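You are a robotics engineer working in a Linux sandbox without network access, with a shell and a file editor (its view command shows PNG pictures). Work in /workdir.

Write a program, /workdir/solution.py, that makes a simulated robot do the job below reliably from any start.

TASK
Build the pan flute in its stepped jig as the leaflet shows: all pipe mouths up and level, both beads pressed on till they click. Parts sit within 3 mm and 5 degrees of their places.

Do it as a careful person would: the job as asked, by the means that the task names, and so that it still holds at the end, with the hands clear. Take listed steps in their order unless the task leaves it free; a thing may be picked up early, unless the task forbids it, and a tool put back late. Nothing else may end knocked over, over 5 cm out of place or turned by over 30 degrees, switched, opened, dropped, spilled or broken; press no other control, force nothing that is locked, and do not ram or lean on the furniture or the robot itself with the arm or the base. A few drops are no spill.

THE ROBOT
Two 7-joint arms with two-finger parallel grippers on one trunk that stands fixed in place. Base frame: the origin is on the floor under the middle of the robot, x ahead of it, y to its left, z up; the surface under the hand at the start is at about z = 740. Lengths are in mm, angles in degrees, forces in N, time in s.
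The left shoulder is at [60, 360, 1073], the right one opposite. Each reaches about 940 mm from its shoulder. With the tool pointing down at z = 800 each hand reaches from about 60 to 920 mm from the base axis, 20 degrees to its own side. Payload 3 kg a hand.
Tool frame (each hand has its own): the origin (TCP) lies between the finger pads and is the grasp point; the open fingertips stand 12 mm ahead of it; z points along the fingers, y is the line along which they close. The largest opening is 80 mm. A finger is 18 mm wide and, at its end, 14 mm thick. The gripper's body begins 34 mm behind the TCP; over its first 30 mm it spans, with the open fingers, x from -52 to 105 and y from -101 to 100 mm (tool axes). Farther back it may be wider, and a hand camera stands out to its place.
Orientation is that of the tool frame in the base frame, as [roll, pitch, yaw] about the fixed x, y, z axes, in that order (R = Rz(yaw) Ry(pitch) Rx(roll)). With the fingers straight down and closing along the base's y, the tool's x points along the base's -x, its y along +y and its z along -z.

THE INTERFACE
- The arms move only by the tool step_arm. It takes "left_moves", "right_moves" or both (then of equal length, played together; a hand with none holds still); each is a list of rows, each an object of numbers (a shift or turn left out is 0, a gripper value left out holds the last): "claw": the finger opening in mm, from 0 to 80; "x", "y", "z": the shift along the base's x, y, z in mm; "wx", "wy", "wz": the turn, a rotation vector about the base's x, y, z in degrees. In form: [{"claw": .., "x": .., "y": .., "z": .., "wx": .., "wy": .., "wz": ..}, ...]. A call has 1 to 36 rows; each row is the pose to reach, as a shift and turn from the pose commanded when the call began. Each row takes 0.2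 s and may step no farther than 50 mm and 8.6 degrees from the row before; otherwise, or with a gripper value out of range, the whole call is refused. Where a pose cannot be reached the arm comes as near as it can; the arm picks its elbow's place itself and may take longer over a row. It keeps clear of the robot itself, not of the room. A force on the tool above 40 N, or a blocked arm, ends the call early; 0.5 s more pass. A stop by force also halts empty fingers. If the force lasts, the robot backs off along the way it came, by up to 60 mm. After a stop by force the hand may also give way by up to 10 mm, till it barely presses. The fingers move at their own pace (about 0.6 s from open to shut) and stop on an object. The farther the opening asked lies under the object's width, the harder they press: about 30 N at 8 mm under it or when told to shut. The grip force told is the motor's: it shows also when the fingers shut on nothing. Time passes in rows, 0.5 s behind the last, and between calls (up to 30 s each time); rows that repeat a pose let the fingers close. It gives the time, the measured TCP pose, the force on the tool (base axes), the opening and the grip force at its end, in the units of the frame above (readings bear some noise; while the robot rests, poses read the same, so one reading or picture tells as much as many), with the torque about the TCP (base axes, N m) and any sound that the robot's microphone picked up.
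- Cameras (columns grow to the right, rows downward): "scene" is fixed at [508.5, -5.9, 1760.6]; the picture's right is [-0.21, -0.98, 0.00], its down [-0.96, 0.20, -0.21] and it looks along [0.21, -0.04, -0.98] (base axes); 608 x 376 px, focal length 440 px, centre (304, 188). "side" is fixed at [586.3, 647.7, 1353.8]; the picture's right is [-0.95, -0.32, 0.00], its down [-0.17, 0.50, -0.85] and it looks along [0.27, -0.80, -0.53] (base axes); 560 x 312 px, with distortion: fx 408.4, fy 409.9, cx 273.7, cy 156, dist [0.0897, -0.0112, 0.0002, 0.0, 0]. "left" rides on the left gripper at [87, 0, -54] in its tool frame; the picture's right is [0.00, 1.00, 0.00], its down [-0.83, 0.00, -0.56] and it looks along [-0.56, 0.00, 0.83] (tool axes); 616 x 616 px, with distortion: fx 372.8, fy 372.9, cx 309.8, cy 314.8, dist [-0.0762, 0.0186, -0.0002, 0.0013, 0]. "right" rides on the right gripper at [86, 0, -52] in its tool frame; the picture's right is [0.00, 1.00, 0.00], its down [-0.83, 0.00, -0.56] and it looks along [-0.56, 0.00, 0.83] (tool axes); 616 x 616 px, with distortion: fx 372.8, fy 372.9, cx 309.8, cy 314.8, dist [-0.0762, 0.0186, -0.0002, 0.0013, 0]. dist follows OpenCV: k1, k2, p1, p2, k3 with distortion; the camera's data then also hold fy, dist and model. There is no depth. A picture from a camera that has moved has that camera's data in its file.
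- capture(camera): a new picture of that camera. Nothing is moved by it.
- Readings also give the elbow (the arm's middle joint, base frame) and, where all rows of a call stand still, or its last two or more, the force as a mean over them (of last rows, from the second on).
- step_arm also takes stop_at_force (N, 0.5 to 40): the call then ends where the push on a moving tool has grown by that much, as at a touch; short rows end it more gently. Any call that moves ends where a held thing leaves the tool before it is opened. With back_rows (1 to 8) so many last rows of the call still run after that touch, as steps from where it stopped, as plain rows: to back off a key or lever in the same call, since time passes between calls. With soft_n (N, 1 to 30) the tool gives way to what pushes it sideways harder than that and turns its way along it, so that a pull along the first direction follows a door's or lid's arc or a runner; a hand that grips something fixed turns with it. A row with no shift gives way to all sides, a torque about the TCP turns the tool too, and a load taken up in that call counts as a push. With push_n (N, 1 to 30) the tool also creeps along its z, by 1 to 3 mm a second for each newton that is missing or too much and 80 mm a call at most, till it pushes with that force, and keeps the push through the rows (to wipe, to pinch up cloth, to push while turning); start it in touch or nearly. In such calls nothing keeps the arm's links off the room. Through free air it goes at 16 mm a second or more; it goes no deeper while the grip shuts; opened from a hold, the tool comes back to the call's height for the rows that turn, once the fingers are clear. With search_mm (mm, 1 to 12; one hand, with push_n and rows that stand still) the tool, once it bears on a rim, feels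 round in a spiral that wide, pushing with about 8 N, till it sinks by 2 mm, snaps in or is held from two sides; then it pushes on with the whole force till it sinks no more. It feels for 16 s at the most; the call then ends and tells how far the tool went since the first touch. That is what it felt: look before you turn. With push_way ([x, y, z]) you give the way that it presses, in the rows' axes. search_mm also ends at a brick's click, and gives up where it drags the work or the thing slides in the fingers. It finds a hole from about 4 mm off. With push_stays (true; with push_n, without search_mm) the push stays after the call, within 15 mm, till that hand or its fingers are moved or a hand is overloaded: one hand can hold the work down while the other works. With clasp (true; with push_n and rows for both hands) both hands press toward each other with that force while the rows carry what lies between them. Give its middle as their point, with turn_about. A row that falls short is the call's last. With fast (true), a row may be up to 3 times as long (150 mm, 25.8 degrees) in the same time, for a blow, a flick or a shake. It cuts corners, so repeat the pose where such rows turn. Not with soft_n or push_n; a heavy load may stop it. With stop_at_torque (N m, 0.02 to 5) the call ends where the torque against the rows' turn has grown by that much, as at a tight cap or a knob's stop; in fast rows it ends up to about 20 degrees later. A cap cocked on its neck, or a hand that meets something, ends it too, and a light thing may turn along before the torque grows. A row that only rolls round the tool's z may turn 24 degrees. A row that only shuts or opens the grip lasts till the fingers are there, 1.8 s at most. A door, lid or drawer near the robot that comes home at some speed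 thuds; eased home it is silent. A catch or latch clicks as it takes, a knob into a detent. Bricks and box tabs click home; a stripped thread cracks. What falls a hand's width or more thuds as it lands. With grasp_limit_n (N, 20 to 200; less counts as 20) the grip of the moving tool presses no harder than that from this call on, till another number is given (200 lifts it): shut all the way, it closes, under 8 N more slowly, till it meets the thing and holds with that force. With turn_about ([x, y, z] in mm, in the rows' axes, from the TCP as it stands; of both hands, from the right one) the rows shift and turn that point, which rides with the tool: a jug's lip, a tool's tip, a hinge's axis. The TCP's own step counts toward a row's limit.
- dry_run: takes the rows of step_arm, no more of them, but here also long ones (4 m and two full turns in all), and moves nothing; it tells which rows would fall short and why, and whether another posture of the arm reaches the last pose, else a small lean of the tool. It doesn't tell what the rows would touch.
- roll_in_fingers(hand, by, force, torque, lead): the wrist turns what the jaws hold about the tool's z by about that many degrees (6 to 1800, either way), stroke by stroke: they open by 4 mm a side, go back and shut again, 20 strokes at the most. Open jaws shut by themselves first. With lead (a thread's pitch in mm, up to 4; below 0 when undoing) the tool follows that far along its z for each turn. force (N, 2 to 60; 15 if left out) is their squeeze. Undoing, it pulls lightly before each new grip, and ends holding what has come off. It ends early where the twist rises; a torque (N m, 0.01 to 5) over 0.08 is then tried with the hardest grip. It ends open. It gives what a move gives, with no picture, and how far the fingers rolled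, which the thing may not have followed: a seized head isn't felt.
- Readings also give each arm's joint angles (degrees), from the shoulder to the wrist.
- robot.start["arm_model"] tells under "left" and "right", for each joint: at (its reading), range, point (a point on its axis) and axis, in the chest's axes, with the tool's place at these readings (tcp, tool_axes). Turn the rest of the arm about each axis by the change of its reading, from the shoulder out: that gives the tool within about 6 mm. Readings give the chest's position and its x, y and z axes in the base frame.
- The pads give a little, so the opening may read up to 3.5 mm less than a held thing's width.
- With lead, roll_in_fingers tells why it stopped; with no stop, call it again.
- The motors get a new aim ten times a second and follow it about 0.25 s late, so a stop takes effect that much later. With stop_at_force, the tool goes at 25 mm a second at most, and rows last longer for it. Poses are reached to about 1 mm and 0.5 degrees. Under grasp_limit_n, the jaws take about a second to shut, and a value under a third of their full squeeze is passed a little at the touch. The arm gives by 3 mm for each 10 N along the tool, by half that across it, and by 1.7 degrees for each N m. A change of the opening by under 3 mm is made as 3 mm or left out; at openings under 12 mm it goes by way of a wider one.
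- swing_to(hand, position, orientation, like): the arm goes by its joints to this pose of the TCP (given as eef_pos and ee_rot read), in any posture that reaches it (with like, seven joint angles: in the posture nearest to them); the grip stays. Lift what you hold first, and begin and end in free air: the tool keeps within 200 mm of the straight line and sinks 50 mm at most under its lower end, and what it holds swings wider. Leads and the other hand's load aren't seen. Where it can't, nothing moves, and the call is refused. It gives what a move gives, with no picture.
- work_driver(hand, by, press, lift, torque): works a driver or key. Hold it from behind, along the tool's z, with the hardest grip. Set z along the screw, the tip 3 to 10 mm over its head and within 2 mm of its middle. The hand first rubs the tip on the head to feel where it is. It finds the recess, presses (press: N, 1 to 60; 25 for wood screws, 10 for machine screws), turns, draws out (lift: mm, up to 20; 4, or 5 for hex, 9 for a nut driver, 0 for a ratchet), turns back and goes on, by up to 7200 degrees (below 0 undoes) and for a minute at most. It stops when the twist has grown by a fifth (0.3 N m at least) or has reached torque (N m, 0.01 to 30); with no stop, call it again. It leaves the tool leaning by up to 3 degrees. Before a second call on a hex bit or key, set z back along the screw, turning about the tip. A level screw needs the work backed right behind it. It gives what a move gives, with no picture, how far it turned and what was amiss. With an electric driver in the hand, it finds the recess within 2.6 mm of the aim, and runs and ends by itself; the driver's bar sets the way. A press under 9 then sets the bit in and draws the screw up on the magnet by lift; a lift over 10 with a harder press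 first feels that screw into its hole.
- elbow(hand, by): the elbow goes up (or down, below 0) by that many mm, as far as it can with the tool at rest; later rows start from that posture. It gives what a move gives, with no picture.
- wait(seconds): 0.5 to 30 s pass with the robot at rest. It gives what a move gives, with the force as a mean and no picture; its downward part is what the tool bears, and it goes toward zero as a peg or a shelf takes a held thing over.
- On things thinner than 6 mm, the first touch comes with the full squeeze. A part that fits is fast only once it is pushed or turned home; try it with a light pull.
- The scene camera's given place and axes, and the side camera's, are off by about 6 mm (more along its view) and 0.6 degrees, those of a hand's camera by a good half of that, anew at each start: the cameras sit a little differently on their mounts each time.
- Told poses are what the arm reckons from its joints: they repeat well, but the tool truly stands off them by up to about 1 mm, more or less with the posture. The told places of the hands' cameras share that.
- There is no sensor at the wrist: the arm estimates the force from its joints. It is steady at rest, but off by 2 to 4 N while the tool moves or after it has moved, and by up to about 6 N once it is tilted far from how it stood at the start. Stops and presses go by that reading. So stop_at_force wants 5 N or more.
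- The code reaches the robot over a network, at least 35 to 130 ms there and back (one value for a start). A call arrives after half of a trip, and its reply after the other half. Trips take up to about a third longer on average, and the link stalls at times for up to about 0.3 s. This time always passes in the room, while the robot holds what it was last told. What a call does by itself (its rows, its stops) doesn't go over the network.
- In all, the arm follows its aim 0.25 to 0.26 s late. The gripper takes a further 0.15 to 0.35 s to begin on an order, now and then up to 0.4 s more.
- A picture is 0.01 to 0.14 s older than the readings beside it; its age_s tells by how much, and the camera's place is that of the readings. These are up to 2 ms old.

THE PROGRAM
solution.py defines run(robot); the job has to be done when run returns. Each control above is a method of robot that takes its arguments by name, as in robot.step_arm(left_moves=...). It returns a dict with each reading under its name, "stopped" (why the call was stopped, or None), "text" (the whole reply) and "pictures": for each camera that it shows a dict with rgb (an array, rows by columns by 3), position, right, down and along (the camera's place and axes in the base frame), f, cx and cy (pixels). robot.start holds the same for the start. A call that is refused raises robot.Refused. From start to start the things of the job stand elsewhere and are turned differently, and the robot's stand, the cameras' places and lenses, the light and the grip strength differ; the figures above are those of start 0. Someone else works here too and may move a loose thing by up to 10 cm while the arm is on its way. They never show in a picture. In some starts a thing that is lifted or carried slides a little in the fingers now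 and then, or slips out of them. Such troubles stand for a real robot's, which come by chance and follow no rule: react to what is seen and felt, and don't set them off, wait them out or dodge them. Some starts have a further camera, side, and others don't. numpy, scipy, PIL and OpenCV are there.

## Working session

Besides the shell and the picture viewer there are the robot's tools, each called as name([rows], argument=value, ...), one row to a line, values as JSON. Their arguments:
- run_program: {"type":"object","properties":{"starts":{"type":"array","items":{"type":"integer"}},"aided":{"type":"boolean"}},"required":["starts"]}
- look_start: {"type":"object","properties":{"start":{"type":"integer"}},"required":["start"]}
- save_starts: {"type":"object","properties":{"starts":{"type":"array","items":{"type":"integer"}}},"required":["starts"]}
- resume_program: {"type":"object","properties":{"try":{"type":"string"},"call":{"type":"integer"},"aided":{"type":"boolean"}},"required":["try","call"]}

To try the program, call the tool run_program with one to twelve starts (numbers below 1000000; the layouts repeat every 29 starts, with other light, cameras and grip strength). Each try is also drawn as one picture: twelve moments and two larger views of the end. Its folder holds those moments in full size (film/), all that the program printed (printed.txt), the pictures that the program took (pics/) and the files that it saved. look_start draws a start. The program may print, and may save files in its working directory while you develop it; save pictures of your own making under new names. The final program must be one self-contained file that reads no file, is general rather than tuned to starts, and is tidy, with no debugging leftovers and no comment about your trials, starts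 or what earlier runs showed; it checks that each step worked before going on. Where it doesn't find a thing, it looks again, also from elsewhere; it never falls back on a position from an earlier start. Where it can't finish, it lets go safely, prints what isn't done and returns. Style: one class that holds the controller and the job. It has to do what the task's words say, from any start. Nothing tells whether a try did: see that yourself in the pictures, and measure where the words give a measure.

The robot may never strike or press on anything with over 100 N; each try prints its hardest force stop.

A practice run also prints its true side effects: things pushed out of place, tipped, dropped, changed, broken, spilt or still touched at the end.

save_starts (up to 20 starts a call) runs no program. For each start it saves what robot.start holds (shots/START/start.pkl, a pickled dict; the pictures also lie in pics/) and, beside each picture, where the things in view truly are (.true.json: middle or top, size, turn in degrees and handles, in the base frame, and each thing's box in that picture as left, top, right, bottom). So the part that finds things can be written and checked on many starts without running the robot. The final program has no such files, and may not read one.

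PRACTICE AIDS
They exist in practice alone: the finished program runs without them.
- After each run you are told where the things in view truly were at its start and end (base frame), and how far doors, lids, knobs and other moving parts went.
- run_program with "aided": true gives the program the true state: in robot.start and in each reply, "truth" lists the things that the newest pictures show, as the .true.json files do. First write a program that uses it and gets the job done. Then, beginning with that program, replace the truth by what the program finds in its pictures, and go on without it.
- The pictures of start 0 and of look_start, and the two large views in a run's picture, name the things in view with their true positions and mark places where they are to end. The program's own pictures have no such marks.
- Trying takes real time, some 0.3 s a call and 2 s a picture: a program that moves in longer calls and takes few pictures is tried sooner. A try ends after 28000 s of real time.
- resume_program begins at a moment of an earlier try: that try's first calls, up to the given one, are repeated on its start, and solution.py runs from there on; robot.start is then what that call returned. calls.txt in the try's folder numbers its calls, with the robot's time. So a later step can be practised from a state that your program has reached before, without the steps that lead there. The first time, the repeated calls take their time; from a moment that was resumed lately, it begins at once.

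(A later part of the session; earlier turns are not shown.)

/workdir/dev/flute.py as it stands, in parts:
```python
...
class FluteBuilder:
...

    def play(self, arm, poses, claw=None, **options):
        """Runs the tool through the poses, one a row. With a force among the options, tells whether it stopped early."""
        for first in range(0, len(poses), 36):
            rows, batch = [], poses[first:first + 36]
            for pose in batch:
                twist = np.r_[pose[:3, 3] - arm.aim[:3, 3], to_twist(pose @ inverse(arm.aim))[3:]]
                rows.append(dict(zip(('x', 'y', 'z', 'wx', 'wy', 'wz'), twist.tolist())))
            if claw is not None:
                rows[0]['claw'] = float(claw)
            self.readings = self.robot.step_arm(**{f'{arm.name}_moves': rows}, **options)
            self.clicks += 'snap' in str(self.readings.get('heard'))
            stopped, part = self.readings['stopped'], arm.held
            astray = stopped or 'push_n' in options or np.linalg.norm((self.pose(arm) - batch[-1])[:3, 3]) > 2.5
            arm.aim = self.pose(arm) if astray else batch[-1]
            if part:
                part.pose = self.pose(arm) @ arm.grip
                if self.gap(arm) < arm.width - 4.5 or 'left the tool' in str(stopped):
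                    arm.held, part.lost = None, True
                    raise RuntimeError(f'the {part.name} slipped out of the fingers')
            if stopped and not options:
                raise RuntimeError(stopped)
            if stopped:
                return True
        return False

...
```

```bash
cd /workdir; sed -n '/] free_bead first/,/install pegged/p' runs/018_start3/log.txt | cut -c1-150 | head -12;  sed -n '/] rake left/,/seat left/p' runs/018_start3/log.txt | grep "plan_raking\|] push\|fit first bead \[[0-9]*\]\|seek\|rake\|spot ->\|saf\|force': 10" | sed -E 's/q \[[^]]*\]//; s/^\[ *[0-9]+\] //; s/namespace\(cost=(np.float64\()?([0-9.]{4}).*/\2/; s/ +/ /g; s/claw=None //' | cut -c1-250
```

```text
[   49] free_bead first bead
[   49] CHECKPOINT 13 free_bead second bead
[   49] free_bead second bead
[   50] install pegged bar
rake left first bead
plan_raking left first bead
plan_raking -> [[852.4 -35.4 748. ],[867.4 -9.4 748. ],[867.5 20.6 748. ],[867.5 50.6 748. ],[859.8 79.6 748. ],[852.1 108.6 748. ],[844.4 137.5 748. ],[836.6 166.5 748. ]] 12.4s
push 7.47
 play l n=8 {'stop_at_force': 10} t=112.6 at [815.7 -33.7 859.9] err [-0.2 0.3 0.3 0. -0. -0.1] F [0.7, -1.3, -1.8] gap 15.8 23.8 
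 fit first bead [20] sup 0.80 n 77 at [852.2 -35.3 740.1] 0.1 d [-0.17 0.05 -0.04 0.03 0.03 0.01] 0.0s
push 4.59
 play l n=8 {'stop_at_force': 10} t=129.0 at [829. -7.9 859.1] err [-0.6 -0.2 -0.2 0.1 0. 0. ] F [1.5, -1.2, -1.6] gap 15.8 23.7 
 fit first bead [21] sup 0.68 n 79 at [867.4 -10.3 740.1] 0.0 d [ 0.02 -0.86 0. 0.02 0. -0.04] 0.0s
push 3.98
 play l n=8 {'stop_at_force': 10} t=142.8 at [823. 14.3 856.3] err [-0.1 -0.7 -0. 0.2 0. 0.2] F [1.6, -1.2, -3.4] gap 15.6 24.1 
 fit first bead [22] sup 1.00 n 59 at [864.5 19.7 740.1] 0.1 d [-2.94 -0.93 -0.06 0.05 0.05 0.11] 0.0s
push 3.32
 play l n=8 {'stop_at_force': 10} t=157.8 at [831.2 42.9 859.1] err [ 0.2 0.4 0.3 -0.1 -0.1 -0.2] F [2.5, -1.0, -2.6] gap 15.6 24.1 
 fit first bead [23] sup 0.20 n 79 at [862.4 49.7 740.1] 0.2 d [-5.15 -0.88 -0.07 0. 0.01 0.04] 0.0s
seek first bead
spot -> True 1.9s
spot -> False 0.0s
spot -> True 6.3s
spot -> False 0.0s
spot -> True 4.8s
spot -> False 0.0s
spot -> True 5.5s
 fit first bead [32] sup 0.72 n 79 at [879.3 39.3 739. ] 0.0 d [-1.04 -0.05 -1.04 -0.14 0.88 0. ] 0.0s
 fit first bead [32] sup 0.63 n 55 at [878. 39.9 754.9] 0.0 d [-2.11 0.4 -2.07 -0.82 -2.9 -0. ] 0.0s
 fit first bead [32] sup 0.35 n 60 at [878.4 47.5 748. ] 2.6 d [-1.72 0.26 -1.47 0.4 -0. 2.56] 0.0s
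 fit first bead [32] sup 0.43 n 61 at [875.8 46.4 747.9] 22.0 d [-1.71 -0.22 -1.57 0.05 0.02 -1.98] 0.0s
 fit first bead [32] sup 0.52 n 60 at [871.5 43.5 747.5] 61.8 d [-2.07 0.41 -1.83 -0.62 -0.72 13.78] 0.0s
 fit first bead [32] sup 0.53 n 61 at [871. 40.8 747.8] 78.6 d [-1.76 -0.09 -1.8 0.33 1.05 6.59] 0.0s
 fit first bead [32] sup 0.54 n 60 at [871.1 38.8 747.8] 93.6 d [-1.58 -0.06 -1.81 -0.13 1.43 -2.37] 0.0s
 fit first bead [32] sup 0.48 n 61 at [871.5 37. 747.8] 108.2 d [ -1.52 0.04 -1.77 -0.61 1.08 -11.85] 0.0s
 fit first bead [32] sup 0.46 n 60 at [873.9 34.2 748.1] 138.5 d [-1.42 0.68 -1.48 -1.21 0.91 -5.46] 0.0s
 fit first bead [32] sup 0.45 n 59 at [876.9 32.4 748. ] 165.5 d [-1.59 0.61 -1.55 -1.05 0.24 -2.49] 0.0s
 fit first bead [32] sup 0.29 n 72 at [879.8 31.4 748.6] 179.2 d [ -0.59 -0.12 -0.87 -0.48 -0.2 -12.8 ] 0.0s
 fit first bead [32] sup 0.37 n 71 at [882.3 32.7 747.7] -153.4 d [-1.74 0.3 -1.79 -0.42 -0.3 -9.36] 0.0s
 fit first bead [32] sup 0.57 n 73 at [885.5 35.7 747.5] -118.8 d [-1.82 0.15 -1.95 -0.29 -0.48 1.21] 0.0s
 fit first bead [32] sup 0.51 n 73 at [886.3 37.7 747.4] -99.8 d [-1.91 -0.3 -2.11 -0.05 -0.46 -3.82] 0.0s
 fit first bead [32] sup 0.56 n 72 at [886.1 41.9 747.4] -71.8 d [-1.88 0.11 -2.14 0.17 -0.53 0.19] 0.0s
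 fit first bead [32] sup 0.48 n 73 at [884.8 44.1 747.6] -52.2 d [-1.9 -0.09 -1.82 0.22 -0.26 -4.18] 0.0s
 fit first bead [32] sup 0.42 n 68 at [880.8 46.7 747.9] -16.3 d [-1.85 -0.18 -1.58 0.28 -0.13 7.69] 0.0s
 fit first bead [32] sup 0.29 n 61 at [882.5 49. 755.8] -9.0 d [ 1.01 3.58 0.45 -1.12 0.47 -8.98] 0.0s
 fit first bead [32] sup 0.43 n 61 at [876.1 44.9 753.6] 20.3 d [-2.35 -0.08 -1.97 0.14 0.27 -3.66] 0.0s
 fit first bead [32] sup 0.55 n 55 at [876.2 40.5 756.5] 60.8 d [ 0.94 -1.76 0.87 0.94 0.08 12.84] 0.0s
 fit first bead [32] sup 0.54 n 55 at [875.9 40. 756.5] 66.3 d [ 0.84 -1.78 0.81 0.11 1.3 -5.75] 0.0s
 fit first bead [32] sup 0.41 n 54 at [872. 39.5 753.2] 91.5 d [-2.41 0.23 -2.22 -0.17 -0.65 -4.49] 0.0s
 fit first bead [32] sup 0.53 n 55 at [872.3 37.4 753.4] 109.9 d [ -2.47 0.05 -2.01 -0.16 -0.75 -10.12] 0.0s
 fit first bead [32] sup 0.40 n 59 at [874.6 34.2 753.7] 143.2 d [-2.25 -0.35 -1.81 0.05 -0.09 -0.81] 0.0s
 fit first bead [32] sup 0.44 n 60 at [880.6 30.9 756. ] 173.8 d [ 0.73 -2.42 0.5 0.41 0.22 5.81] 0.0s
 fit first bead [32] sup 0.49 n 61 at [883.1 31.1 756.5] -165.3 d [ 1.08 -2.4 0.99 0.45 0.23 2.72] 0.0s
 fit first bead [32] sup 0.48 n 59 at [885.1 32.3 756.6] -145.6 d [ 1.18 -2.15 1.06 0.08 -0.04 -1.56] 0.0s
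 fit first bead [32] sup 0.44 n 61 at [886.5 34.5 756.5] -124.8 d [ 1.17 -1.48 0.95 -0.09 -0.65 -4.78] 0.0s
 fit first bead [32] sup 0.37 n 62 at [887.7 37.4 756.7] -99.9 d [ 1.36 -0.94 1.16 0.12 -0.53 -3.93] 0.0s
 fit first bead [32] sup 0.35 n 61 at [887.3 41.5 756.7] -63.3 d [ 1.42 -0.58 1.25 -0.56 0.25 8.72] 0.0s
 fit first bead [32] sup 0.34 n 60 at [886.4 45.8 756.6] -45.6 d [ 1.64 2.22 1.11 -0.14 -0.03 2.37] 0.0s
 fit first bead [32] sup 0.35 n 61 at [884.8 47.8 756.5] -27.5 d [ 1.53 3.09 1.01 -0.31 0.34 -3.47] 0.0s
 fit first bead [32] sup 0.73 n 79 at [871.7 39.8 751. ] 0.0 d [-0.59 0.5 -0.98 -0.42 1.19 0. ] 0.0s
 fit first bead [32] sup 0.63 n 55 at [870.3 40.3 767.1] 0.0 d [-1.75 0.81 -1.9 -0.76 -3.18 0. ] 0.0s
 fit first bead [32] sup 0.35 n 59 at [871. 47.5 760.2] 0.5 d [-1.44 0.23 -1.2 0.1 0. 0.53] 0.0s
 fit first bead [32] sup 0.40 n 61 at [868.1 46.9 760. ] 21.9 d [-1.42 0.19 -1.38 -0.13 -0.06 -2.13] 0.0s
 fit first bead [32] sup 0.53 n 60 at [863.9 44.2 759.6] 59.9 d [-1.78 0.92 -1.68 -0.76 -0.85 11.87] 0.0s
 fit first bead [32] sup 0.57 n 60 at [863.1 41.6 759.6] 78.0 d [-1.71 0.57 -1.79 -0.08 -0.22 6.01] 0.0s
 fit first bead [32] sup 0.57 n 61 at [863. 40.1 759.7] 87.2 d [-1.59 0.38 -1.73 -0.01 0.1 -8.83] 0.0s
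 fit first bead [32] sup 0.51 n 61 at [863.5 37.3 759.7] 108.3 d [ -1.54 0.42 -1.72 0.12 -0.19 -11.72] 0.0s
 fit first bead [32] sup 0.41 n 60 at [866.3 34.4 760.3] 140.8 d [-1.24 1.11 -1.36 -1.28 0.95 -3.23] 0.0s
 fit first bead [32] sup 0.36 n 59 at [869.5 32.3 760.2] 168.7 d [-1.39 0.64 -1.35 -0.92 0.19 0.69] 0.0s
 fit first bead [32] sup 0.37 n 70 at [870.9 31.6 760.1] 178.6 d [ -1.39 0.12 -1.39 -0.57 -0.15 -13.41] 0.0s
 fit first bead [32] sup 0.41 n 71 at [874.1 32.7 759.9] -157.2 d [ -1.41 0.58 -1.6 -0.56 -0.41 -13.24] 0.0s
 fit first bead [32] sup 0.57 n 73 at [878. 36.1 759.7] -119.0 d [-1.37 0.54 -1.78 -0.39 -0.67 0.98] 0.0s
 fit first bead [32] sup 0.49 n 73 at [878.8 38. 759.6] -100.2 d [-1.46 0.02 -1.91 -0.05 -0.5 -4.18] 0.0s
 fit first bead [32] sup 0.54 n 73 at [878.5 42.3 759.5] -71.0 d [-1.36 0.42 -1.93 0.14 -0.41 0.96] 0.0s
 fit first bead [32] sup 0.45 n 73 at [876.9 45. 759.8] -49.1 d [-1.51 0.48 -1.67 0.13 -0.15 -1.08] 0.0s
 fit first bead [32] sup 0.43 n 67 at [873.3 47.1 760. ] -17.6 d [-1.53 0.27 -1.41 0.13 -0.07 6.41] 0.0s
 fit first bead [32] sup 0.36 n 60 at [872.9 50.1 767.3] -3.9 d [ 0.01 4.68 -0.17 -0.39 0.19 -3.94] 0.0s
 fit first bead [32] sup 0.41 n 61 at [868.4 45.2 765.8] 20.5 d [-2.01 0.22 -1.79 0.13 0.25 -3.46] 0.0s
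 fit first bead [32] sup 0.55 n 55 at [868.6 41. 768.5] 58.1 d [ 1.19 -1.49 0.94 0.69 0.03 10.13] 0.0s
 fit first bead [32] sup 0.54 n 54 at [868.2 40.4 768.6] 63.2 d [ 0.98 -1.67 0.88 -0.04 1.52 -8.82] 0.0s
 fit first bead [32] sup 0.41 n 55 at [864.5 39.9 765.5] 91.5 d [-2.01 0.67 -2.03 -0.23 -0.06 -4.46] 0.0s
 fit first bead [32] sup 0.51 n 55 at [864.8 37.5 765.7] 112.9 d [-2.13 0.49 -1.83 -0.23 -0.33 -7.06] 0.0s
 fit first bead [32] sup 0.42 n 59 at [866.8 34.6 765.9] 142.1 d [-2.01 -0.06 -1.64 0.01 -0.13 -1.86] 0.0s
 fit first bead [32] sup 0.44 n 61 at [869.5 33.8 765.7] 169.2 d [-1.85 0.31 -1.77 0.17 0.03 1.23] 0.0s
 fit first bead [32] sup 0.46 n 61 at [875.4 31.6 768.7] -165.8 d [ 1.45 -1.93 1.23 0.38 0.19 2.17] 0.0s
 fit first bead [32] sup 0.43 n 59 at [877.3 32.5 768.8] -146.1 d [ 1.49 -1.92 1.29 -0.14 -0.23 -2.07] 0.0s
 fit first bead [32] sup 0.42 n 61 at [878.9 34.7 768.8] -124.5 d [ 1.51 -1.26 1.25 -0.1 -0.64 -4.45] 0.0s
 fit first bead [32] sup 0.40 n 61 at [880.2 38.2 769.1] -94.4 d [ 1.73 -0.7 1.54 -0.12 -0.27 1.59] 0.0s
 fit first bead [32] sup 0.38 n 61 at [879.5 41.3 768.9] -64.7 d [ 1.61 -0.63 1.39 -0.32 -0.24 7.29] 0.0s
 fit first bead [32] sup 0.36 n 60 at [878.5 47.1 768.7] -44.6 d [ 1.82 3.4 1.19 -0.09 -0.16 3.41] 0.0s
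 fit first bead [32] sup 0.38 n 61 at [876.6 49.1 768.4] -26.3 d [ 1.4 4.28 0.9 -0.12 0.18 -2.3 ] 0.0s
 fit first bead [32] sup 0.72 n 79 at [857.7 40.9 773.4] 0.0 d [-0.54 -0.4 -1.55 -0.76 1.44 0.01] 0.0s
 fit first bead [32] sup 0.55 n 55 at [856.2 41.4 789.6] 0.0 d [-1.9 -0.07 -2.35 -0.46 -3.09 0.01] 0.0s
 fit first bead [32] sup 0.34 n 62 at [855.9 50. 783. ] 8.3 d [-1.49 0.88 -1.59 1.22 -0.03 8.32] 0.0s
 fit first bead [32] sup 0.35 n 61 at [854.9 48.9 782.7] 14.3 d [-1.63 -0.1 -1.74 -0.12 -0.09 -9.66] 0.0s
 fit first bead [32] sup 0.48 n 61 at [850.2 46.6 782.2] 52.3 d [-2.04 0.42 -2.11 -0.47 -0.52 4.27] 0.0s
 fit first bead [32] sup 0.56 n 61 at [848.9 43.9 782. ] 72.8 d [-2.11 0.21 -2.32 -0.15 -0.42 0.84] 0.0s
 fit first bead [32] sup 0.59 n 61 at [848.4 40.9 782.1] 89.1 d [-2.18 -0.57 -2.24 0.08 -0.77 -6.89] 0.0s
 fit first bead [32] sup 0.54 n 60 at [849.4 37.4 782.2] 116.0 d [-2.03 -0.51 -2.19 0.22 -0.39 -4.05] 0.0s
 fit first bead [32] sup 0.33 n 61 at [853.7 34.6 782.8] 154.5 d [-1.43 0.3 -1.78 -0.73 0.58 10.5 ] 0.0s
 fit first bead [32] sup 0.33 n 60 at [855.2 33.1 782.9] 168.0 d [-1.63 -0.59 -1.61 -0.36 0.07 -0.03] 0.0s
 fit first bead [32] sup 0.33 n 70 at [856.3 32.2 782.9] 176.0 d [ -1.63 -1.37 -1.54 0.18 0.05 -15.98] 0.0s
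 fit first bead [32] sup 0.31 n 71 at [860. 33.7 782.8] -157.9 d [ -1.46 -0.37 -1.79 -0.9 -0.69 -13.88] 0.0s
 fit first bead [32] sup 0.50 n 73 at [863.7 36.6 782.5] -123.0 d [-1.34 -0.46 -2.02 -0.47 -0.81 -2.97] 0.0s
 fit first bead [32] sup 0.48 n 74 at [864.6 38.4 782.3] -105.2 d [-1.47 -0.92 -2.22 -0.06 -0.56 -9.23] 0.0s
 fit first bead [32] sup 0.46 n 73 at [864.8 41.1 782.5] -81.6 d [-1.41 -1.41 -1.99 0.09 -0.29 -9.57] 0.0s
 fit first bead [32] sup 0.38 n 70 at [862.2 46.7 782.5] -42.9 d [-1.63 -0.39 -2. 0.29 -0.32 5.07] 0.0s
 fit first bead [32] sup 0.40 n 67 at [859.8 48. 782.8] -22.0 d [-1.6 -0.61 -1.69 0.3 -0.13 1.98] 0.0s
 fit first bead [32] sup 0.38 n 60 at [858.5 51.7 789.9] -2.2 d [-0.27 4.23 -0.54 -0.64 0.11 -2.19] 0.0s
 fit first bead [32] sup 0.39 n 61 at [854.1 45.9 788.5] 22.3 d [-2.1 -1.05 -2.07 0.16 0.17 -1.74] 0.0s
 fit first bead [32] sup 0.43 n 55 at [852.3 45.8 788.6] 44.4 d [-2.06 0.2 -2.03 0.48 0.82 -3.62] 0.0s
 fit first bead [32] sup 0.52 n 55 at [854. 41.5 791.2] 64.0 d [ 0.81 -2.56 0.53 -0.12 1.06 -7.97] 0.0s
 fit first bead [32] sup 0.49 n 55 at [854.1 42. 791.5] 101.0 d [ 1.55 1.76 0.97 0.26 -0.16 4.96] 0.0s
 fit first bead [32] sup 0.50 n 54 at [851. 37.9 788.3] 118.7 d [-2.27 -0.56 -2.25 -0.25 0.3 -1.26] 0.0s
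 fit first bead [32] sup 0.41 n 59 at [852.7 35.3 788.6] 142.6 d [-2.17 -1.32 -1.95 -0.02 -0.07 -1.4 ] 0.0s
 fit first bead [32] sup 0.40 n 61 at [855.6 34.4 788.6] 170.9 d [-1.9 -0.99 -1.93 0.24 0.1 2.88] 0.0s
 fit first bead [32] sup 0.44 n 61 at [858.4 34.2 788.8] -164.1 d [-1.7 -1.35 -1.64 0.3 0.25 3.87] 0.0s
 fit first bead [32] sup 0.40 n 59 at [863. 33.3 791.6] -145.3 d [ 1.15 -3.17 1.02 -0.39 -0.36 -1.29] 0.0s
 fit first bead [32] sup 0.47 n 61 at [866.1 37.4 792.5] -108.9 d [ 1.86 -2.06 2.08 -0.01 1.08 11.13] 0.0s
 fit first bead [32] sup 0.53 n 61 at [866.4 38.9 792.6] -97.5 d [ 1.97 -1.64 2.05 0.1 0.18 -1.54] 0.0s
 fit first bead [32] sup 0.29 n 61 at [866.1 42.4 792.2] -70.6 d [ 1.91 -0.95 1.65 -0.05 -0.06 1.42] 0.0s
 fit first bead [32] sup 0.32 n 59 at [863.3 49.4 790.9] -41.7 d [ 0.86 3.5 0.34 -0.25 -0.23 6.3 ] 0.0s
 fit first bead [32] sup 0.31 n 61 at [861.6 50.8 790.8] -23.1 d [ 0.78 3.88 0.28 -0.04 -0.03 0.87] 0.0s
spot -> True 1.6s
push 4.95
 play l n=10 {'stop_at_force': 10} t=223.7 at [832.9 81.1 859.3] err [-0. -0. 0.5 -0.1 -0. -0.1] F [2.5, -1.7, -3.1] gap 15.6 23.5 
 fit first bead [33] sup 0.12 n 78 at [856.9 75.5 740.1] 0.2 d [-2.71 -3.98 0. 0. -0.01 0.22] 0.0s
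seek first bead
spot -> True 1.1s
spot -> False 0.0s
spot -> True 3.5s
 fit first bead [37] sup 0.91 n 70 at [882. 52.1 739.7] -0.0 d [-2.01 1.93 -0.3 -0.97 0.35 0. ] 0.0s
 fit first bead [37] sup 0.80 n 45 at [883.2 51.6 756.8] 0.0 d [-1.36 1.41 -0.15 0.87 4.25 0.01] 0.0s
 fit first bead [37] sup 0.39 n 59 at [881.6 61.2 748.9] 2.6 d [-2.04 3.06 -0.42 -0.44 -0. 2.63] 0.0s
 fit first bead [37] sup 0.40 n 58 at [878.3 60.1 749.1] 25.2 d [-2.4 2.75 -0.23 -0.85 -0.37 1.21] 0.0s
 fit first bead [37] sup 0.45 n 61 at [875.4 57.5 749.2] 51.5 d [-2.52 2.36 -0.06 -0.89 -0.99 3.47] 0.0s
 fit first bead [37] sup 0.41 n 70 at [874.3 54.3 749.3] 75.1 d [-2.19 2.01 0.16 -0.67 -2.01 3.05] 0.0s
 fit first bead [37] sup 0.42 n 68 at [874.1 50.9 749.3] 98.0 d [-2.12 1.67 0.04 0.11 -1.17 2.02] 0.0s
 fit first bead [37] sup 0.52 n 67 at [875.5 47.7 749.1] 123.5 d [-1.93 1.76 -0.3 -0.06 0.11 3.51] 0.0s
 fit first bead [37] sup 0.52 n 66 at [877. 46.2 749.3] 139.4 d [-1.86 1.89 -0.16 -0.38 0.28 -4.63] 0.0s
 fit first bead [37] sup 0.40 n 68 at [880. 44.5 749.2] 164.7 d [-1.97 1.76 -0.28 -0.64 0.13 -3.3 ] 0.0s
 fit first bead [37] sup 0.49 n 65 at [884.1 44.5 749.5] -165.0 d [-1.93 1.81 -0.12 -1.38 -0.29 2.97] 0.0s
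 fit first bead [37] sup 0.51 n 66 at [886.4 45.5 749.5] -147.1 d [-1.86 1.82 -0.06 -0.75 -0.56 -3.1 ] 0.0s
 fit first bead [37] sup 0.52 n 68 at [889. 48.3 749.5] -119.5 d [-1.81 1.86 0.1 0.07 0.12 0.51] 0.0s
 fit first bead [37] sup 0.43 n 70 at [890. 51. 749.5] -98.3 d [-1.81 1.89 0.2 0.1 1.01 -2.33] 0.0s
 fit first bead [37] sup 0.50 n 59 at [890.2 55. 749.4] -69.6 d [-1.2 1.96 -0.07 0.2 -0.6 2.44] 0.0s
 fit first bead [37] sup 0.48 n 57 at [889. 57.5 749.4] -52.0 d [-1.24 2.34 -0.06 0.18 -0.2 -4.01] 0.0s
 fit first bead [37] sup 0.47 n 60 at [885.5 60.1 749. ] -22.8 d [-1.54 2.58 -0.46 0.32 -0.14 1.24] 0.0s
 fit first bead [37] sup 0.58 n 61 at [882.4 58.7 753.4] -3.2 d [-1.96 2.34 -2.02 -0.74 0.15 -3.22] 0.0s
 fit first bead [37] sup 0.60 n 62 at [879. 58.1 753.4] 26.6 d [-2.28 2.32 -2.07 -0.73 -0.48 2.62] 0.0s
 fit first bead [37] sup 0.58 n 62 at [877. 56.7 753.8] 47.6 d [-2.58 2.36 -1.61 -0.44 -0.45 -0.42] 0.0s
 fit first bead [37] sup 0.54 n 61 at [875.5 54.3 754.2] 71.1 d [-2.84 2.08 -1.3 -0.1 -0.17 -0.88] 0.0s
 fit first bead [37] sup 0.57 n 61 at [875.3 50.7 754.1] 101.1 d [-2.77 1.64 -1.38 0.29 -0.03 5.13] 0.0s
 fit first bead [37] sup 0.60 n 60 at [875.9 49.2 754.6] 116.6 d [-2.8 1.52 -0.94 -0.44 0.43 -3.38] 0.0s
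 fit first bead [37] sup 0.57 n 60 at [878. 46.8 754.6] 143.1 d [-2.43 1.23 -0.97 -0.55 0.35 -0.89] 0.0s
 fit first bead [37] sup 0.61 n 58 at [880.6 45.4 755. ] 168.0 d [-2.15 0.96 -0.65 -0.83 0.18 0.02] 0.0s
 fit first bead [37] sup 0.60 n 60 at [883.4 45.5 754.8] -168.5 d [-1.8 1.05 -0.76 -0.53 -0.13 -0.51] 0.0s
 fit first bead [37] sup 0.59 n 60 at [886.7 47.1 755. ] -137.8 d [-1.32 1.17 -0.59 -0.78 -0.15 6.16] 0.0s
 fit first bead [37] sup 0.61 n 59 at [887.8 48.3 755.1] -123.7 d [-1.18 1.35 -0.56 -0.24 -0.81 -3.72] 0.0s
 fit first bead [37] sup 0.51 n 61 at [888.8 51.3 754.4] -96.9 d [-1.18 1.77 -1.13 0.06 0.15 -0.94] 0.0s
 fit first bead [37] sup 0.53 n 62 at [888.5 54.2 754. ] -70.9 d [-1.25 1.92 -1.47 -0.3 0.71 1.09] 0.0s
< truncated lines 162-541 >
...9.4] 67.1 d [-0.2 -1.31 -2.26 1.24 1.32 19.14] 0.0s
 fit first bead [102] sup 0.44 n 68 at [865.4 79.5 759.3] 72.1 d [-0.23 -1.33 -2.33 0.48 1.5 0.07] 0.0s
 fit first bead [102] sup 0.44 n 60 at [865.3 75.9 759.1] 96.5 d [-0.07 -1.57 -2.34 -0.05 0.47 0.48] 0.0s
 fit first bead [102] sup 0.46 n 61 at [867.5 71.7 758.9] 132.0 d [ 0.19 -1.43 -2.51 -0.11 0.18 11.95] 0.0s
 fit first bead [102] sup 0.50 n 59 at [870.3 70.2 758.7] 155.7 d [ 0.41 -1.05 -2.78 -0.27 0.2 11.67] 0.0s
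 fit first bead [102] sup 0.55 n 55 at [871.6 69.9 759. ] 166.9 d [ 0.23 -0.87 -2.6 -1.46 0.31 -1.09] 0.0s
 fit first bead [102] sup 0.44 n 60 at [875.1 69.2 758.9] -170.5 d [ 0.67 -1.4 -2.53 0.07 0.01 -2.53] 0.0s
 fit first bead [102] sup 0.31 n 60 at [879. 71.2 759.1] -137.2 d [ 0.53 -1.45 -2.28 0.05 0.02 6.79] 0.0s
 fit first bead [102] sup 0.43 n 56 at [881.4 74.2 759.2] -108.1 d [ 0.84 -1.77 -2.26 -0.32 -0.47 11.89] 0.0s
 fit first bead [102] sup 0.46 n 68 at [881.4 75.6 758.9] -100.5 d [ 0.51 -1.35 -2.6 -0.11 -0.93 -4.51] 0.0s
 fit first bead [102] sup 0.37 n 73 at [880.5 79.5 758.7] -70.7 d [-0.01 -1.46 -2.7 -0.02 0.06 1.29] 0.0s
 fit first bead [102] sup 0.55 n 78 at [878.4 83.7 758.3] -36.8 d [ 0.57 -1.01 -3.2 0.19 -0.2 11.18] 0.0s
 fit first bead [102] sup 0.54 n 79 at [876.1 84.9 758.3] -22.3 d [-0.02 -0.78 -3.17 0.43 -0.19 1.66] 0.0s
 fit first bead [102] sup 0.39 n 72 at [873.2 83.2 764.2] -5.8 d [-0.56 -1.41 -2.97 -3.33 0.29 -5.81] 0.0s
 fit first bead [102] sup 0.31 n 68 at [870.3 85.7 770.1] 15.0 d [-1.38 1.68 2.44 1.4 1.12 -9. ] 0.0s
 fit first bead [102] sup 0.26 n 60 at [868.5 80.4 764.6] 52.6 d [ 0.14 -1.69 -2.9 -0.19 -0.58 4.56] 0.0s
 fit first bead [102] sup 0.41 n 60 at [867.3 77.3 764.6] 81.9 d [ 0.14 -1.84 -2.99 0.57 0.08 9.95] 0.0s
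 fit first bead [102] sup 0.42 n 61 at [867.1 76.3 764.5] 92.3 d [-0.1 -1.86 -3.03 -0.24 0.45 -3.71] 0.0s
 fit first bead [102] sup 0.38 n 54 at [867.2 73.8 765. ] 116.5 d [-0.56 -1.99 -2.63 -0.46 0.43 -3.49] 0.0s
 fit first bead [102] sup 0.34 n 54 at [870.6 71.1 765.5] 148.1 d [ 0.48 -2.38 -2.37 -2.4 2. 4.08] 0.0s
 fit first bead [102] sup 0.28 n 46 at [872.5 71. 765.9] 168.4 d [ 0.52 -1.82 -1.96 -3.53 0.89 0.44] 0.0s
 fit first bead [102] sup 0.32 n 54 at [874.7 70. 764.5] -167.2 d [ 0.29 -2.58 -3.05 -0.53 -0.07 0.75] 0.0s
 fit first bead [102] sup 0.31 n 57 at [877.3 71.4 764.3] -142.7 d [ 0.51 -2.22 -3.3 -0.52 -0.29 1.27] 0.0s
 fit first bead [102] sup 0.35 n 59 at [878.9 73.3 764.4] -120.1 d [ 0.57 -2.11 -3.21 -0.32 -0.57 -0.05] 0.0s
 fit first bead [102] sup 0.32 n 61 at [880.6 79. 771.4] -102.0 d [ 1.58 1.9 3.98 0.39 0.57 -6. ] 0.0s
 fit first bead [102] sup 0.21 n 57 at [877.6 81.1 768.3] -69.5 d [-1.14 0.64 0.75 0.03 -0.51 2.5 ] 0.0s
 fit first bead [102] sup 0.26 n 68 at [879.2 83.3 770.7] -51.0 d [ 1.47 1.24 3. 1.26 -1.09 -3.03] 0.0s
 fit first bead [102] sup 0.43 n 71 at [875.6 82.6 764.3] -25.9 d [-0.33 -1.45 -2.83 -3.28 1.58 -1.86] 0.0s
 fit first bead [102] sup 0.83 n 75 at [877.4 92. 739. ] 0.0 d [ 0.31 -0.42 -1.04 0.41 0.23 0. ] 0.0s
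 fit first bead [102] sup 0.69 n 61 at [877. 89.9 754.2] -0.1 d [ 0.01 -1.45 -2.71 7.36 -1.23 0.01] 0.0s
 fit first bead [102] sup 0.58 n 79 at [878.5 98.4 747.1] -7.8 d [ 0.26 -1.73 -2.38 0.63 0. -7.84] 0.0s
 fit first bead [102] sup 0.53 n 78 at [877.1 98.6 747.3] 1.9 d [ 0.2 -1.68 -2.29 0.85 0.41 -22.09] 0.0s
 fit first bead [102] sup 0.37 n 69 at [870.1 94.4 747.5] 66.0 d [ 0.16 -1.22 -2.12 0.92 0.98 17.97] 0.0s
 fit first bead [102] sup 0.17 n 66 at [870.8 96.5 754. ] 75.0 d [ 1.29 2.1 4.54 -0.01 -0.03 2.99] 0.0s
 fit first bead [102] sup 0.34 n 60 at [870.1 90.4 747.3] 91.9 d [ 0.77 -1.77 -2.37 -0.17 1.47 -4.11] 0.0s
 fit first bead [102] sup 0.50 n 62 at [872.6 84.5 747.5] 141.2 d [ 0.41 -1.74 -1.9 -0.03 0.07 21.24] 0.0s
 fit first bead [102] sup 0.55 n 57 at [874.4 83.6 747.6] 157.1 d [ 0.3 -1.58 -1.95 -0.6 0.44 13.1 ] 0.0s
 fit first bead [102] sup 0.56 n 54 at [875.1 83.3 747.5] 164.7 d [ 0.06 -1.5 -2.01 -1. 0.2 -3.3 ] 0.0s
 fit first bead [102] sup 0.56 n 55 at [875.6 83.1 747.6] 169.6 d [ -0.08 -1.53 -1.94 -1.01 -0.32 -22.4 ] 0.0s
 fit first bead [102] sup 0.30 n 60 at [882.5 84.6 747.9] -145.4 d [ 0.89 -1.28 -1.57 -0.49 -0.36 -1.41] 0.0s
 fit first bead [102] sup 0.30 n 58 at [885.8 87.8 748.2] -115.3 d [ 1.6 -1.26 -1.13 0.28 0.66 4.71] 0.0s
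 fit first bead [102] sup 0.45 n 66 at [885.1 89.5 746.7] -99.0 d [ 0.19 -1.68 -2.86 -0.14 -1.16 -3.05] 0.0s
 fit first bead [102] sup 0.36 n 74 at [884.9 93.7 746.6] -66.6 d [ 0.59 -1.8 -2.94 0.19 -0.6 5.37] 0.0s
 fit first bead [102] sup 0.50 n 79 at [881.5 97.3 747. ] -32.8 d [ 0.1 -1.7 -2.47 0.3 -0.34 15.16] 0.0s
 fit first bead [102] sup 0.57 n 79 at [880.1 98. 747. ] -23.8 d [-0.17 -1.6 -2.46 0.5 -0.22 0.25] 0.0s
 fit first bead [102] sup 0.44 n 72 at [877.6 96.9 752.5] -6.3 d [-0.25 -1.79 -2.56 -4.47 0.31 -6.34] 0.0s
 fit first bead [102] sup 0.37 n 66 at [875.1 99.9 758.7] 13.2 d [ -0.76 1.84 2.99 1.78 1.39 -10.84] 0.0s
 fit first bead [102] sup 0.29 n 60 at [873.2 94.3 752.5] 50.8 d [ 0.77 -1.86 -2.96 -0.02 -0.24 2.84] 0.0s
 fit first bead [102] sup 0.32 n 60 at [872.2 91.2 753. ] 82.3 d [ 1.07 -1.97 -2.55 0.54 -0.04 10.35] 0.0s
 fit first bead [102] sup 0.35 n 61 at [871.5 90. 752.9] 93.6 d [ 0.32 -1.99 -2.68 -0.18 0.54 -2.4 ] 0.0s
 fit first bead [102] sup 0.32 n 55 at [873.2 89.9 758.9] 135.3 d [ 0.33 1.89 3.58 1.53 -1.14 15.24] 0.0s
 fit first bead [102] sup 0.41 n 55 at [874.3 88.7 758.6] 149.7 d [ 0.29 1.71 3.31 2.29 -1.24 5.69] 0.0s
 fit first bead [102] sup 0.31 n 49 at [876.7 85.9 754.7] 166.9 d [ 0.9 -0.7 -0.88 -0.69 0.1 -1.08] 0.0s
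 fit first bead [102] sup 0.36 n 54 at [877.5 85.9 754.2] -173.4 d [-0.23 -0.65 -1.46 -1.3 -0.56 -5.44] 0.0s
 fit first bead [102] sup 0.26 n 56 at [880. 86.4 753.4] -143.0 d [-0.73 -1.27 -2.19 -0.6 -0.37 0.98] 0.0s
 fit first bead [102] sup 0.35 n 60 at [882.9 86.7 752. ] -123.6 d [ 0.76 -2.4 -3.52 -0.04 -0.46 -3.63] 0.0s
 fit first bead [102] sup 0.34 n 61 at [884.5 93.4 759.5] -98.4 d [ 1.41 1.93 4.02 0.18 0.53 -2.38] 0.0s
 fit first bead [102] sup 0.20 n 60 at [882.1 94.8 757. ] -74.1 d [-0.72 0.82 1.39 0.48 -0.96 -2.1 ] 0.0s
 fit first bead [102] sup 0.27 n 66 at [882.7 97.9 759. ] -44.5 d [ 1.49 1.33 3.18 1.5 -1.92 3.49] 0.0s
 fit first bead [102] sup 0.49 n 71 at [879.8 96.4 752.5] -25.8 d [-0.15 -1.78 -2.5 -4.29 2.03 -1.81] 0.0s
spot -> True 1.1s
rake right first bead
plan_raking right first bead
plan_raking -> [] 0.1s
rake -> False 0.1s
rake left first bead
plan_raking left first bead
plan_raking -> [] 0.3s
rake -> False 0.3s
seek first bead
spot -> True 2.0s
 fit first bead [104] sup 0.88 n 75 at [877.7 92.5 738.7] 0.0 d [-1.59 -0.25 -1.31 0.56 0.1 0. ] 0.0s
 fit first bead [104] sup 0.74 n 61 at [877.4 90.3 753.9] -0.0 d [-1.79 -1.32 -2.99 7.42 -0.71 0.03] 0.0s
 fit first bead [104] sup 0.61 n 79 at [878.9 98.8 746.9] -8.4 d [-1.58 -1.63 -2.61 0.98 0.02 -8.38] 0.0s
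 fit first bead [104] sup 0.50 n 75 at [876.8 99.1 746.9] 8.8 d [ -1.27 -1.32 -2.68 0.82 0.37 -15.19] 0.0s
 fit first bead [104] sup 0.36 n 71 at [872.1 96. 747.4] 56.4 d [-0.62 -1.07 -1.96 -0.47 -0.63 8.43] 0.0s
 fit first bead [104] sup 0.38 n 66 at [870.2 95.2 748.4] 71.2 d [-1.69 -0.02 -1.09 0.11 0.32 -0.8 ] 0.0s
 fit first bead [104] sup 0.32 n 60 at [870.3 90.8 746.7] 92.8 d [-1.14 -1.51 -2.8 -0.08 0.92 -3.24] 0.0s
 fit first bead [104] sup 0.51 n 60 at [873.3 84.8 747.3] 145.7 d [-1.53 -1.42 -2.13 0.08 -0.06 25.67] 0.0s
 fit first bead [104] sup 0.60 n 55 at [874.9 83.9 747.4] 160.0 d [-1.76 -1.37 -2.24 -1.14 0.83 16.04] 0.0s
 fit first bead [104] sup 0.61 n 54 at [875.3 83.8 747.5] 163.5 d [-1.76 -1.32 -2.18 -2.16 0.45 -4.49] 0.0s
 fit first bead [104] sup 0.60 n 54 at [875.8 83.7 747.6] 167.7 d [ -1.84 -1.3 -2.13 -2.48 -0.43 -24.31] 0.0s
 fit first bead [104] sup 0.43 n 60 at [880.9 84.1 747.9] -159.2 d [ -1.17 -1.2 -1.75 -1.13 -0.77 -15.2 ] 0.0s
 fit first bead [104] sup 0.38 n 57 at [886.1 89.1 748.3] -112.6 d [-0.47 -0.53 -1.06 0.35 0.65 7.41] 0.0s
 fit first bead [104] sup 0.35 n 66 at [885.6 91.1 748.4] -100.7 d [-1.41 -0.16 -1. 0.03 0.4 -4.68] 0.0s
 fit first bead [104] sup 0.40 n 74 at [885.3 94.2 746.3] -67.2 d [-1.24 -1.56 -3.25 0.23 -0.74 4.8 ] 0.0s
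 fit first bead [104] sup 0.53 n 79 at [881. 98.1 746.9] -28.5 d [-2.09 -1.51 -2.61 0.59 -0.64 19.51] 0.0s
 fit first bead [104] sup 0.62 n 79 at [880.1 98.7 746.7] -19.8 d [-1.85 -1.36 -2.84 1. -0.43 4.19] 0.0s
 fit first bead [104] sup 0.43 n 70 at [878.4 100.5 759.1] -1.9 d [-1.14 2.2 3.22 3.86 0.15 -1.88] 0.0s
 fit first bead [104] sup 0.40 n 66 at [876.7 100.5 758.8] 10.7 d [ -1.66 2.16 3. 2.54 1.89 -13.3 ] 0.0s
 fit first bead [104] sup 0.22 n 59 at [872.6 97. 755.1] 47.6 d [-2.26 0.3 -0.46 0.19 0.24 -0.4 ] 0.0s
 fit first bead [104] sup 0.36 n 61 at [872.1 97.2 759.1] 70.4 d [-1.57 2.5 3.62 -0.13 -0.13 -1.6 ] 0.0s
 fit first bead [104] sup 0.38 n 60 at [872. 93.6 758.8] 102.6 d [-1.38 2.28 3.37 0.4 -0.58 6.58] 0.0s
 fit first bead [104] sup 0.33 n 54 at [873.1 88.5 753.1] 117.5 d [-0.94 -1.44 -2.57 -0.69 0.96 -2.5 ] 0.0s
 fit first bead [104] sup 0.39 n 45 at [875.9 86.9 754.4] 156.7 d [-1.19 -0.37 -1.28 -1.05 1.53 12.72] 0.0s
 fit first bead [104] sup 0.37 n 48 at [876.6 86.6 754.6] 165.2 d [-1.18 -0.32 -0.95 -0.69 -0.01 -2.84] 0.0s
 fit first bead [104] sup 0.40 n 55 at [879.1 88.2 758.3] -177.0 d [-0.48 1.73 2.99 2.28 0.02 -9.01] 0.0s
 fit first bead [104] sup 0.34 n 59 at [882.2 85.6 751.4] -143.5 d [-0.66 -2.3 -4.17 -0.09 -0.03 0.46] 0.0s
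 fit first bead [104] sup 0.34 n 60 at [885.3 92.9 759.3] -106.6 d [ 0.19 1.94 3.81 -0.55 0.5 13.35] 0.0s
 fit first bead [104] sup 0.34 n 61 at [884.1 89.6 752.2] -99.9 d [-1.14 -2.01 -3.36 0.18 -0.23 -3.94] 0.0s
 fit first bead [104] sup 0.18 n 57 at [885.1 93.8 755.2] -77.2 d [-0.01 -0.22 -0.43 0.46 -0.49 -5.23] 0.0s
 fit first bead [104] sup 0.33 n 67 at [883.2 95.4 754. ] -53.4 d [-0.9 -0.76 -1.66 1.01 -0.73 -5.42] 0.0s
 fit first bead [104] sup 0.53 n 72 at [880. 97.1 751.9] -22.9 d [-1.82 -1.5 -3.06 -4.34 1.93 1.06] 0.0s
 fit first bead [104] sup 0.81 n 75 at [874.2 79. 749.7] 0.0 d [ 0.86 0.32 -2.27 0.03 -0.04 0.02] 0.0s
 fit first bead [104] sup 0.79 n 61 at [873.6 76.5 765.7] -0.1 d [ 0.51 -1.03 -3.24 8.28 -1.48 0. ] 0.0s
 fit first bead [104] sup 0.62 n 79 at [875. 85.4 758.3] -6.5 d [ 0.77 -1.08 -3.27 0.86 -0. -6.5 ] 0.0s
 fit first bead [104] sup 0.45 n 75 at [872. 84.7 758.6] 18.4 d [ 1.13 -1.44 -2.9 0.28 0.13 -5.58] 0.0s
 fit first bead [104] sup 0.45 n 69 at [866.2 80.6 758.9] 66.1 d [ 0.1 -1.3 -2.76 1.12 1.23 18.09] 0.0s
 fit first bead [104] sup 0.19 n 66 at [866.8 82.8 765.7] 74.3 d [1.01 2.02 4.28 0.03 0.08 2.34] 0.0s
 fit first bead [104] sup 0.45 n 60 at [865.7 76.3 758.9] 95.5 d [ 0.22 -1.63 -2.58 -0.05 0.43 -0.52] 0.0s
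 fit first bead [104] sup 0.51 n 61 at [867.6 71.8 759. ] 133.1 d [-0.01 -1.51 -2.44 -0.16 0.25 13.05] 0.0s
 fit first bead [104] sup 0.59 n 58 at [870.9 70.3 758.6] 158.1 d [ 0.49 -1.13 -2.89 -0.29 0.18 14.12] 0.0s
 fit first bead [104] sup 0.62 n 54 at [871.7 70.2 758.9] 164.3 d [ 0.5 -0.98 -2.8 -2.25 0.48 -3.68] 0.0s
 fit first bead [104] sup 0.49 n 59 at [875. 69.5 758.9] -172.8 d [ 0.75 -1.42 -2.6 -0.67 -0.17 -4.76] 0.0s
 fit first bead [104] sup 0.41 n 59 at [877.5 70. 759.1] -154.0 d [ 0.78 -1.65 -2.42 -0.44 -0.32 -10.03] 0.0s
 fit first bead [104] sup 0.40 n 58 at [881.9 73.9 759. ] -110.8 d [ 1.28 -2.01 -2.47 -0.13 -0.31 9.24] 0.0s
 fit first bead [104] sup 0.43 n 68 at [881.9 75.4 758.9] -101.6 d [ 0.87 -1.75 -2.67 -0.12 -1.1 -5.57] 0.0s
 fit first bead [104] sup 0.43 n 73 at [881. 79.9 758.5] -69.8 d [ 0.28 -1.46 -2.93 0.03 -0.08 2.16] 0.0s
 fit first bead [104] sup 0.55 n 78 at [878.1 84. 758.3] -35.3 d [ 0.23 -1.07 -3.12 0.1 -0.13 12.72] 0.0s
 fit first bead [104] sup 0.59 n 78 at [876.6 84.9 758.2] -24.2 d [ 0.12 -0.93 -3.27 0.46 -0.2 -0.19] 0.0s
 fit first bead [104] sup 0.43 n 72 at [874.3 83.4 764.1] -4.4 d [ 0.51 -1.6 -3.03 -3.82 0.23 -4.39] 0.0s
 fit first bead [104] sup 0.34 n 67 at [870.7 85.9 770.1] 15.0 d [-1.18 1.6 2.4 1.6 1.22 -9.01] 0.0s
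 fit first bead [104] sup 0.28 n 58 at [868.1 80.7 765.1] 55.1 d [-0.19 -1.52 -2.26 -0.61 -0.95 7.08] 0.0s
 fit first bead [104] sup 0.39 n 60 at [868.1 77.9 764.4] 79.5 d [ 0.65 -1.88 -3.17 0.44 0.12 7.5 ] 0.0s
 fit first bead [104] sup 0.45 n 59 at [867.4 76.2 764.4] 94.9 d [ 0.03 -1.96 -3.13 -0.09 0.32 -1.09] 0.0s
 fit first bead [104] sup 0.49 n 54 at [868.1 73.7 764.4] 119.0 d [ 0.02 -2.13 -3.19 -0.31 0.44 -1.01] 0.0s
 fit first bead [104] sup 0.44 n 55 at [869.7 71.6 765. ] 141.2 d [ 0.07 -2.55 -2.69 -1.5 0.83 -2.85] 0.0s
 fit first bead [104] sup 0.43 n 47 at [872.4 71.8 766. ] 164.7 d [ 0.72 -1.11 -1.58 -0.7 -0.04 -3.3 ] 0.0s
 fit first bead [104] sup 0.40 n 54 at [875.3 70.4 764.6] -163.7 d [ 0.26 -2.56 -3.02 -0.91 0.11 4.28] 0.0s
 fit first bead [104] sup 0.37 n 54 at [877.1 71.5 764.1] -145.3 d [ 0.39 -2.28 -3.4 -0.13 -0.18 -1.34] 0.0s
 fit first bead [104] sup 0.41 n 59 at [878.9 73.6 764.4] -119.7 d [ 0.45 -2.15 -3.22 -0.26 -0.42 0.31] 0.0s
 fit first bead [104] sup 0.29 n 61 at [880.8 79.3 771.2] -101.2 d [ 1.56 1.85 3.8 0.37 0.76 -5.25] 0.0s
 fit first bead [104] sup 0.30 n 65 at [880. 79.4 765.6] -66.6 d [ 1.15 -1.66 -1.88 -0.41 0.39 5.44] 0.0s
 fit first bead [104] sup 0.29 n 68 at [879.1 83.8 770.9] -50.0 d [ 1.26 1.34 3.16 1.31 -1.25 -1.98] 0.0s
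 fit first bead [104] sup 0.44 n 72 at [875.8 82.9 764.1] -25.7 d [-0.21 -1.47 -3.01 -3.47 1.61 -1.67] 0.0s
spot -> True 1.0s
rake right first bead
plan_raking right first bead
plan_raking -> [] 0.1s
rake -> False 0.1s
rake left first bead
plan_raking left first bead
plan_raking -> [] 0.3s
rake -> False 0.3s
rake right second bead
plan_raking right second bead
plan_raking -> [] 0.0s
rake -> False 0.0s
rake left second bead
plan_raking left second bead
plan_raking -> [] 0.0s
rake -> False 0.0s
seek second bead
spot -> True 2.3s
spot -> True 1.1s
rake right second bead
plan_raking right second bead
plan_raking -> [] 0.2s
rake -> False 0.2s
rake left second bead
plan_raking left second bead
plan_raking -> [] 0.3s
rake -> False 0.3s
seek second bead
spot -> True 2.9s
spot -> True 1.0s
rake right second bead
plan_raking right second bead
plan_raking -> [] 0.1s
rake -> False 0.1s
rake left second bead
plan_raking left second bead
plan_raking -> [] 0.3s
rake -> False 0.3s
seek second bead
spot -> True 2.8s
spot -> True 1.0s
rake right second bead
plan_raking right second bead
plan_raking -> [] 0.1s
rake -> False 0.1s
rake left second bead
plan_raking left second bead
plan_raking -> [] 0.3s
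rake -> False 0.3s
seek second bead
spot -> True 2.6s
spot -> True 0.9s
rake right second bead
plan_raking right second bead
plan_raking -> [] 0.1s
rake -> False 0.1s
rake left second bead
plan_raking left second bead
plan_raking -> [] 0.3s
rake -> False 0.3s
seek second bead
spot -> True 2.7s
spot -> True 1.0s
rake right second bead
plan_raking right second bead
plan_raking -> [] 0.1s
rake -> False 0.1s
rake left second bead
plan_raking left second bead
plan_raking -> [] 0.3s
rake -> False 0.3s
```

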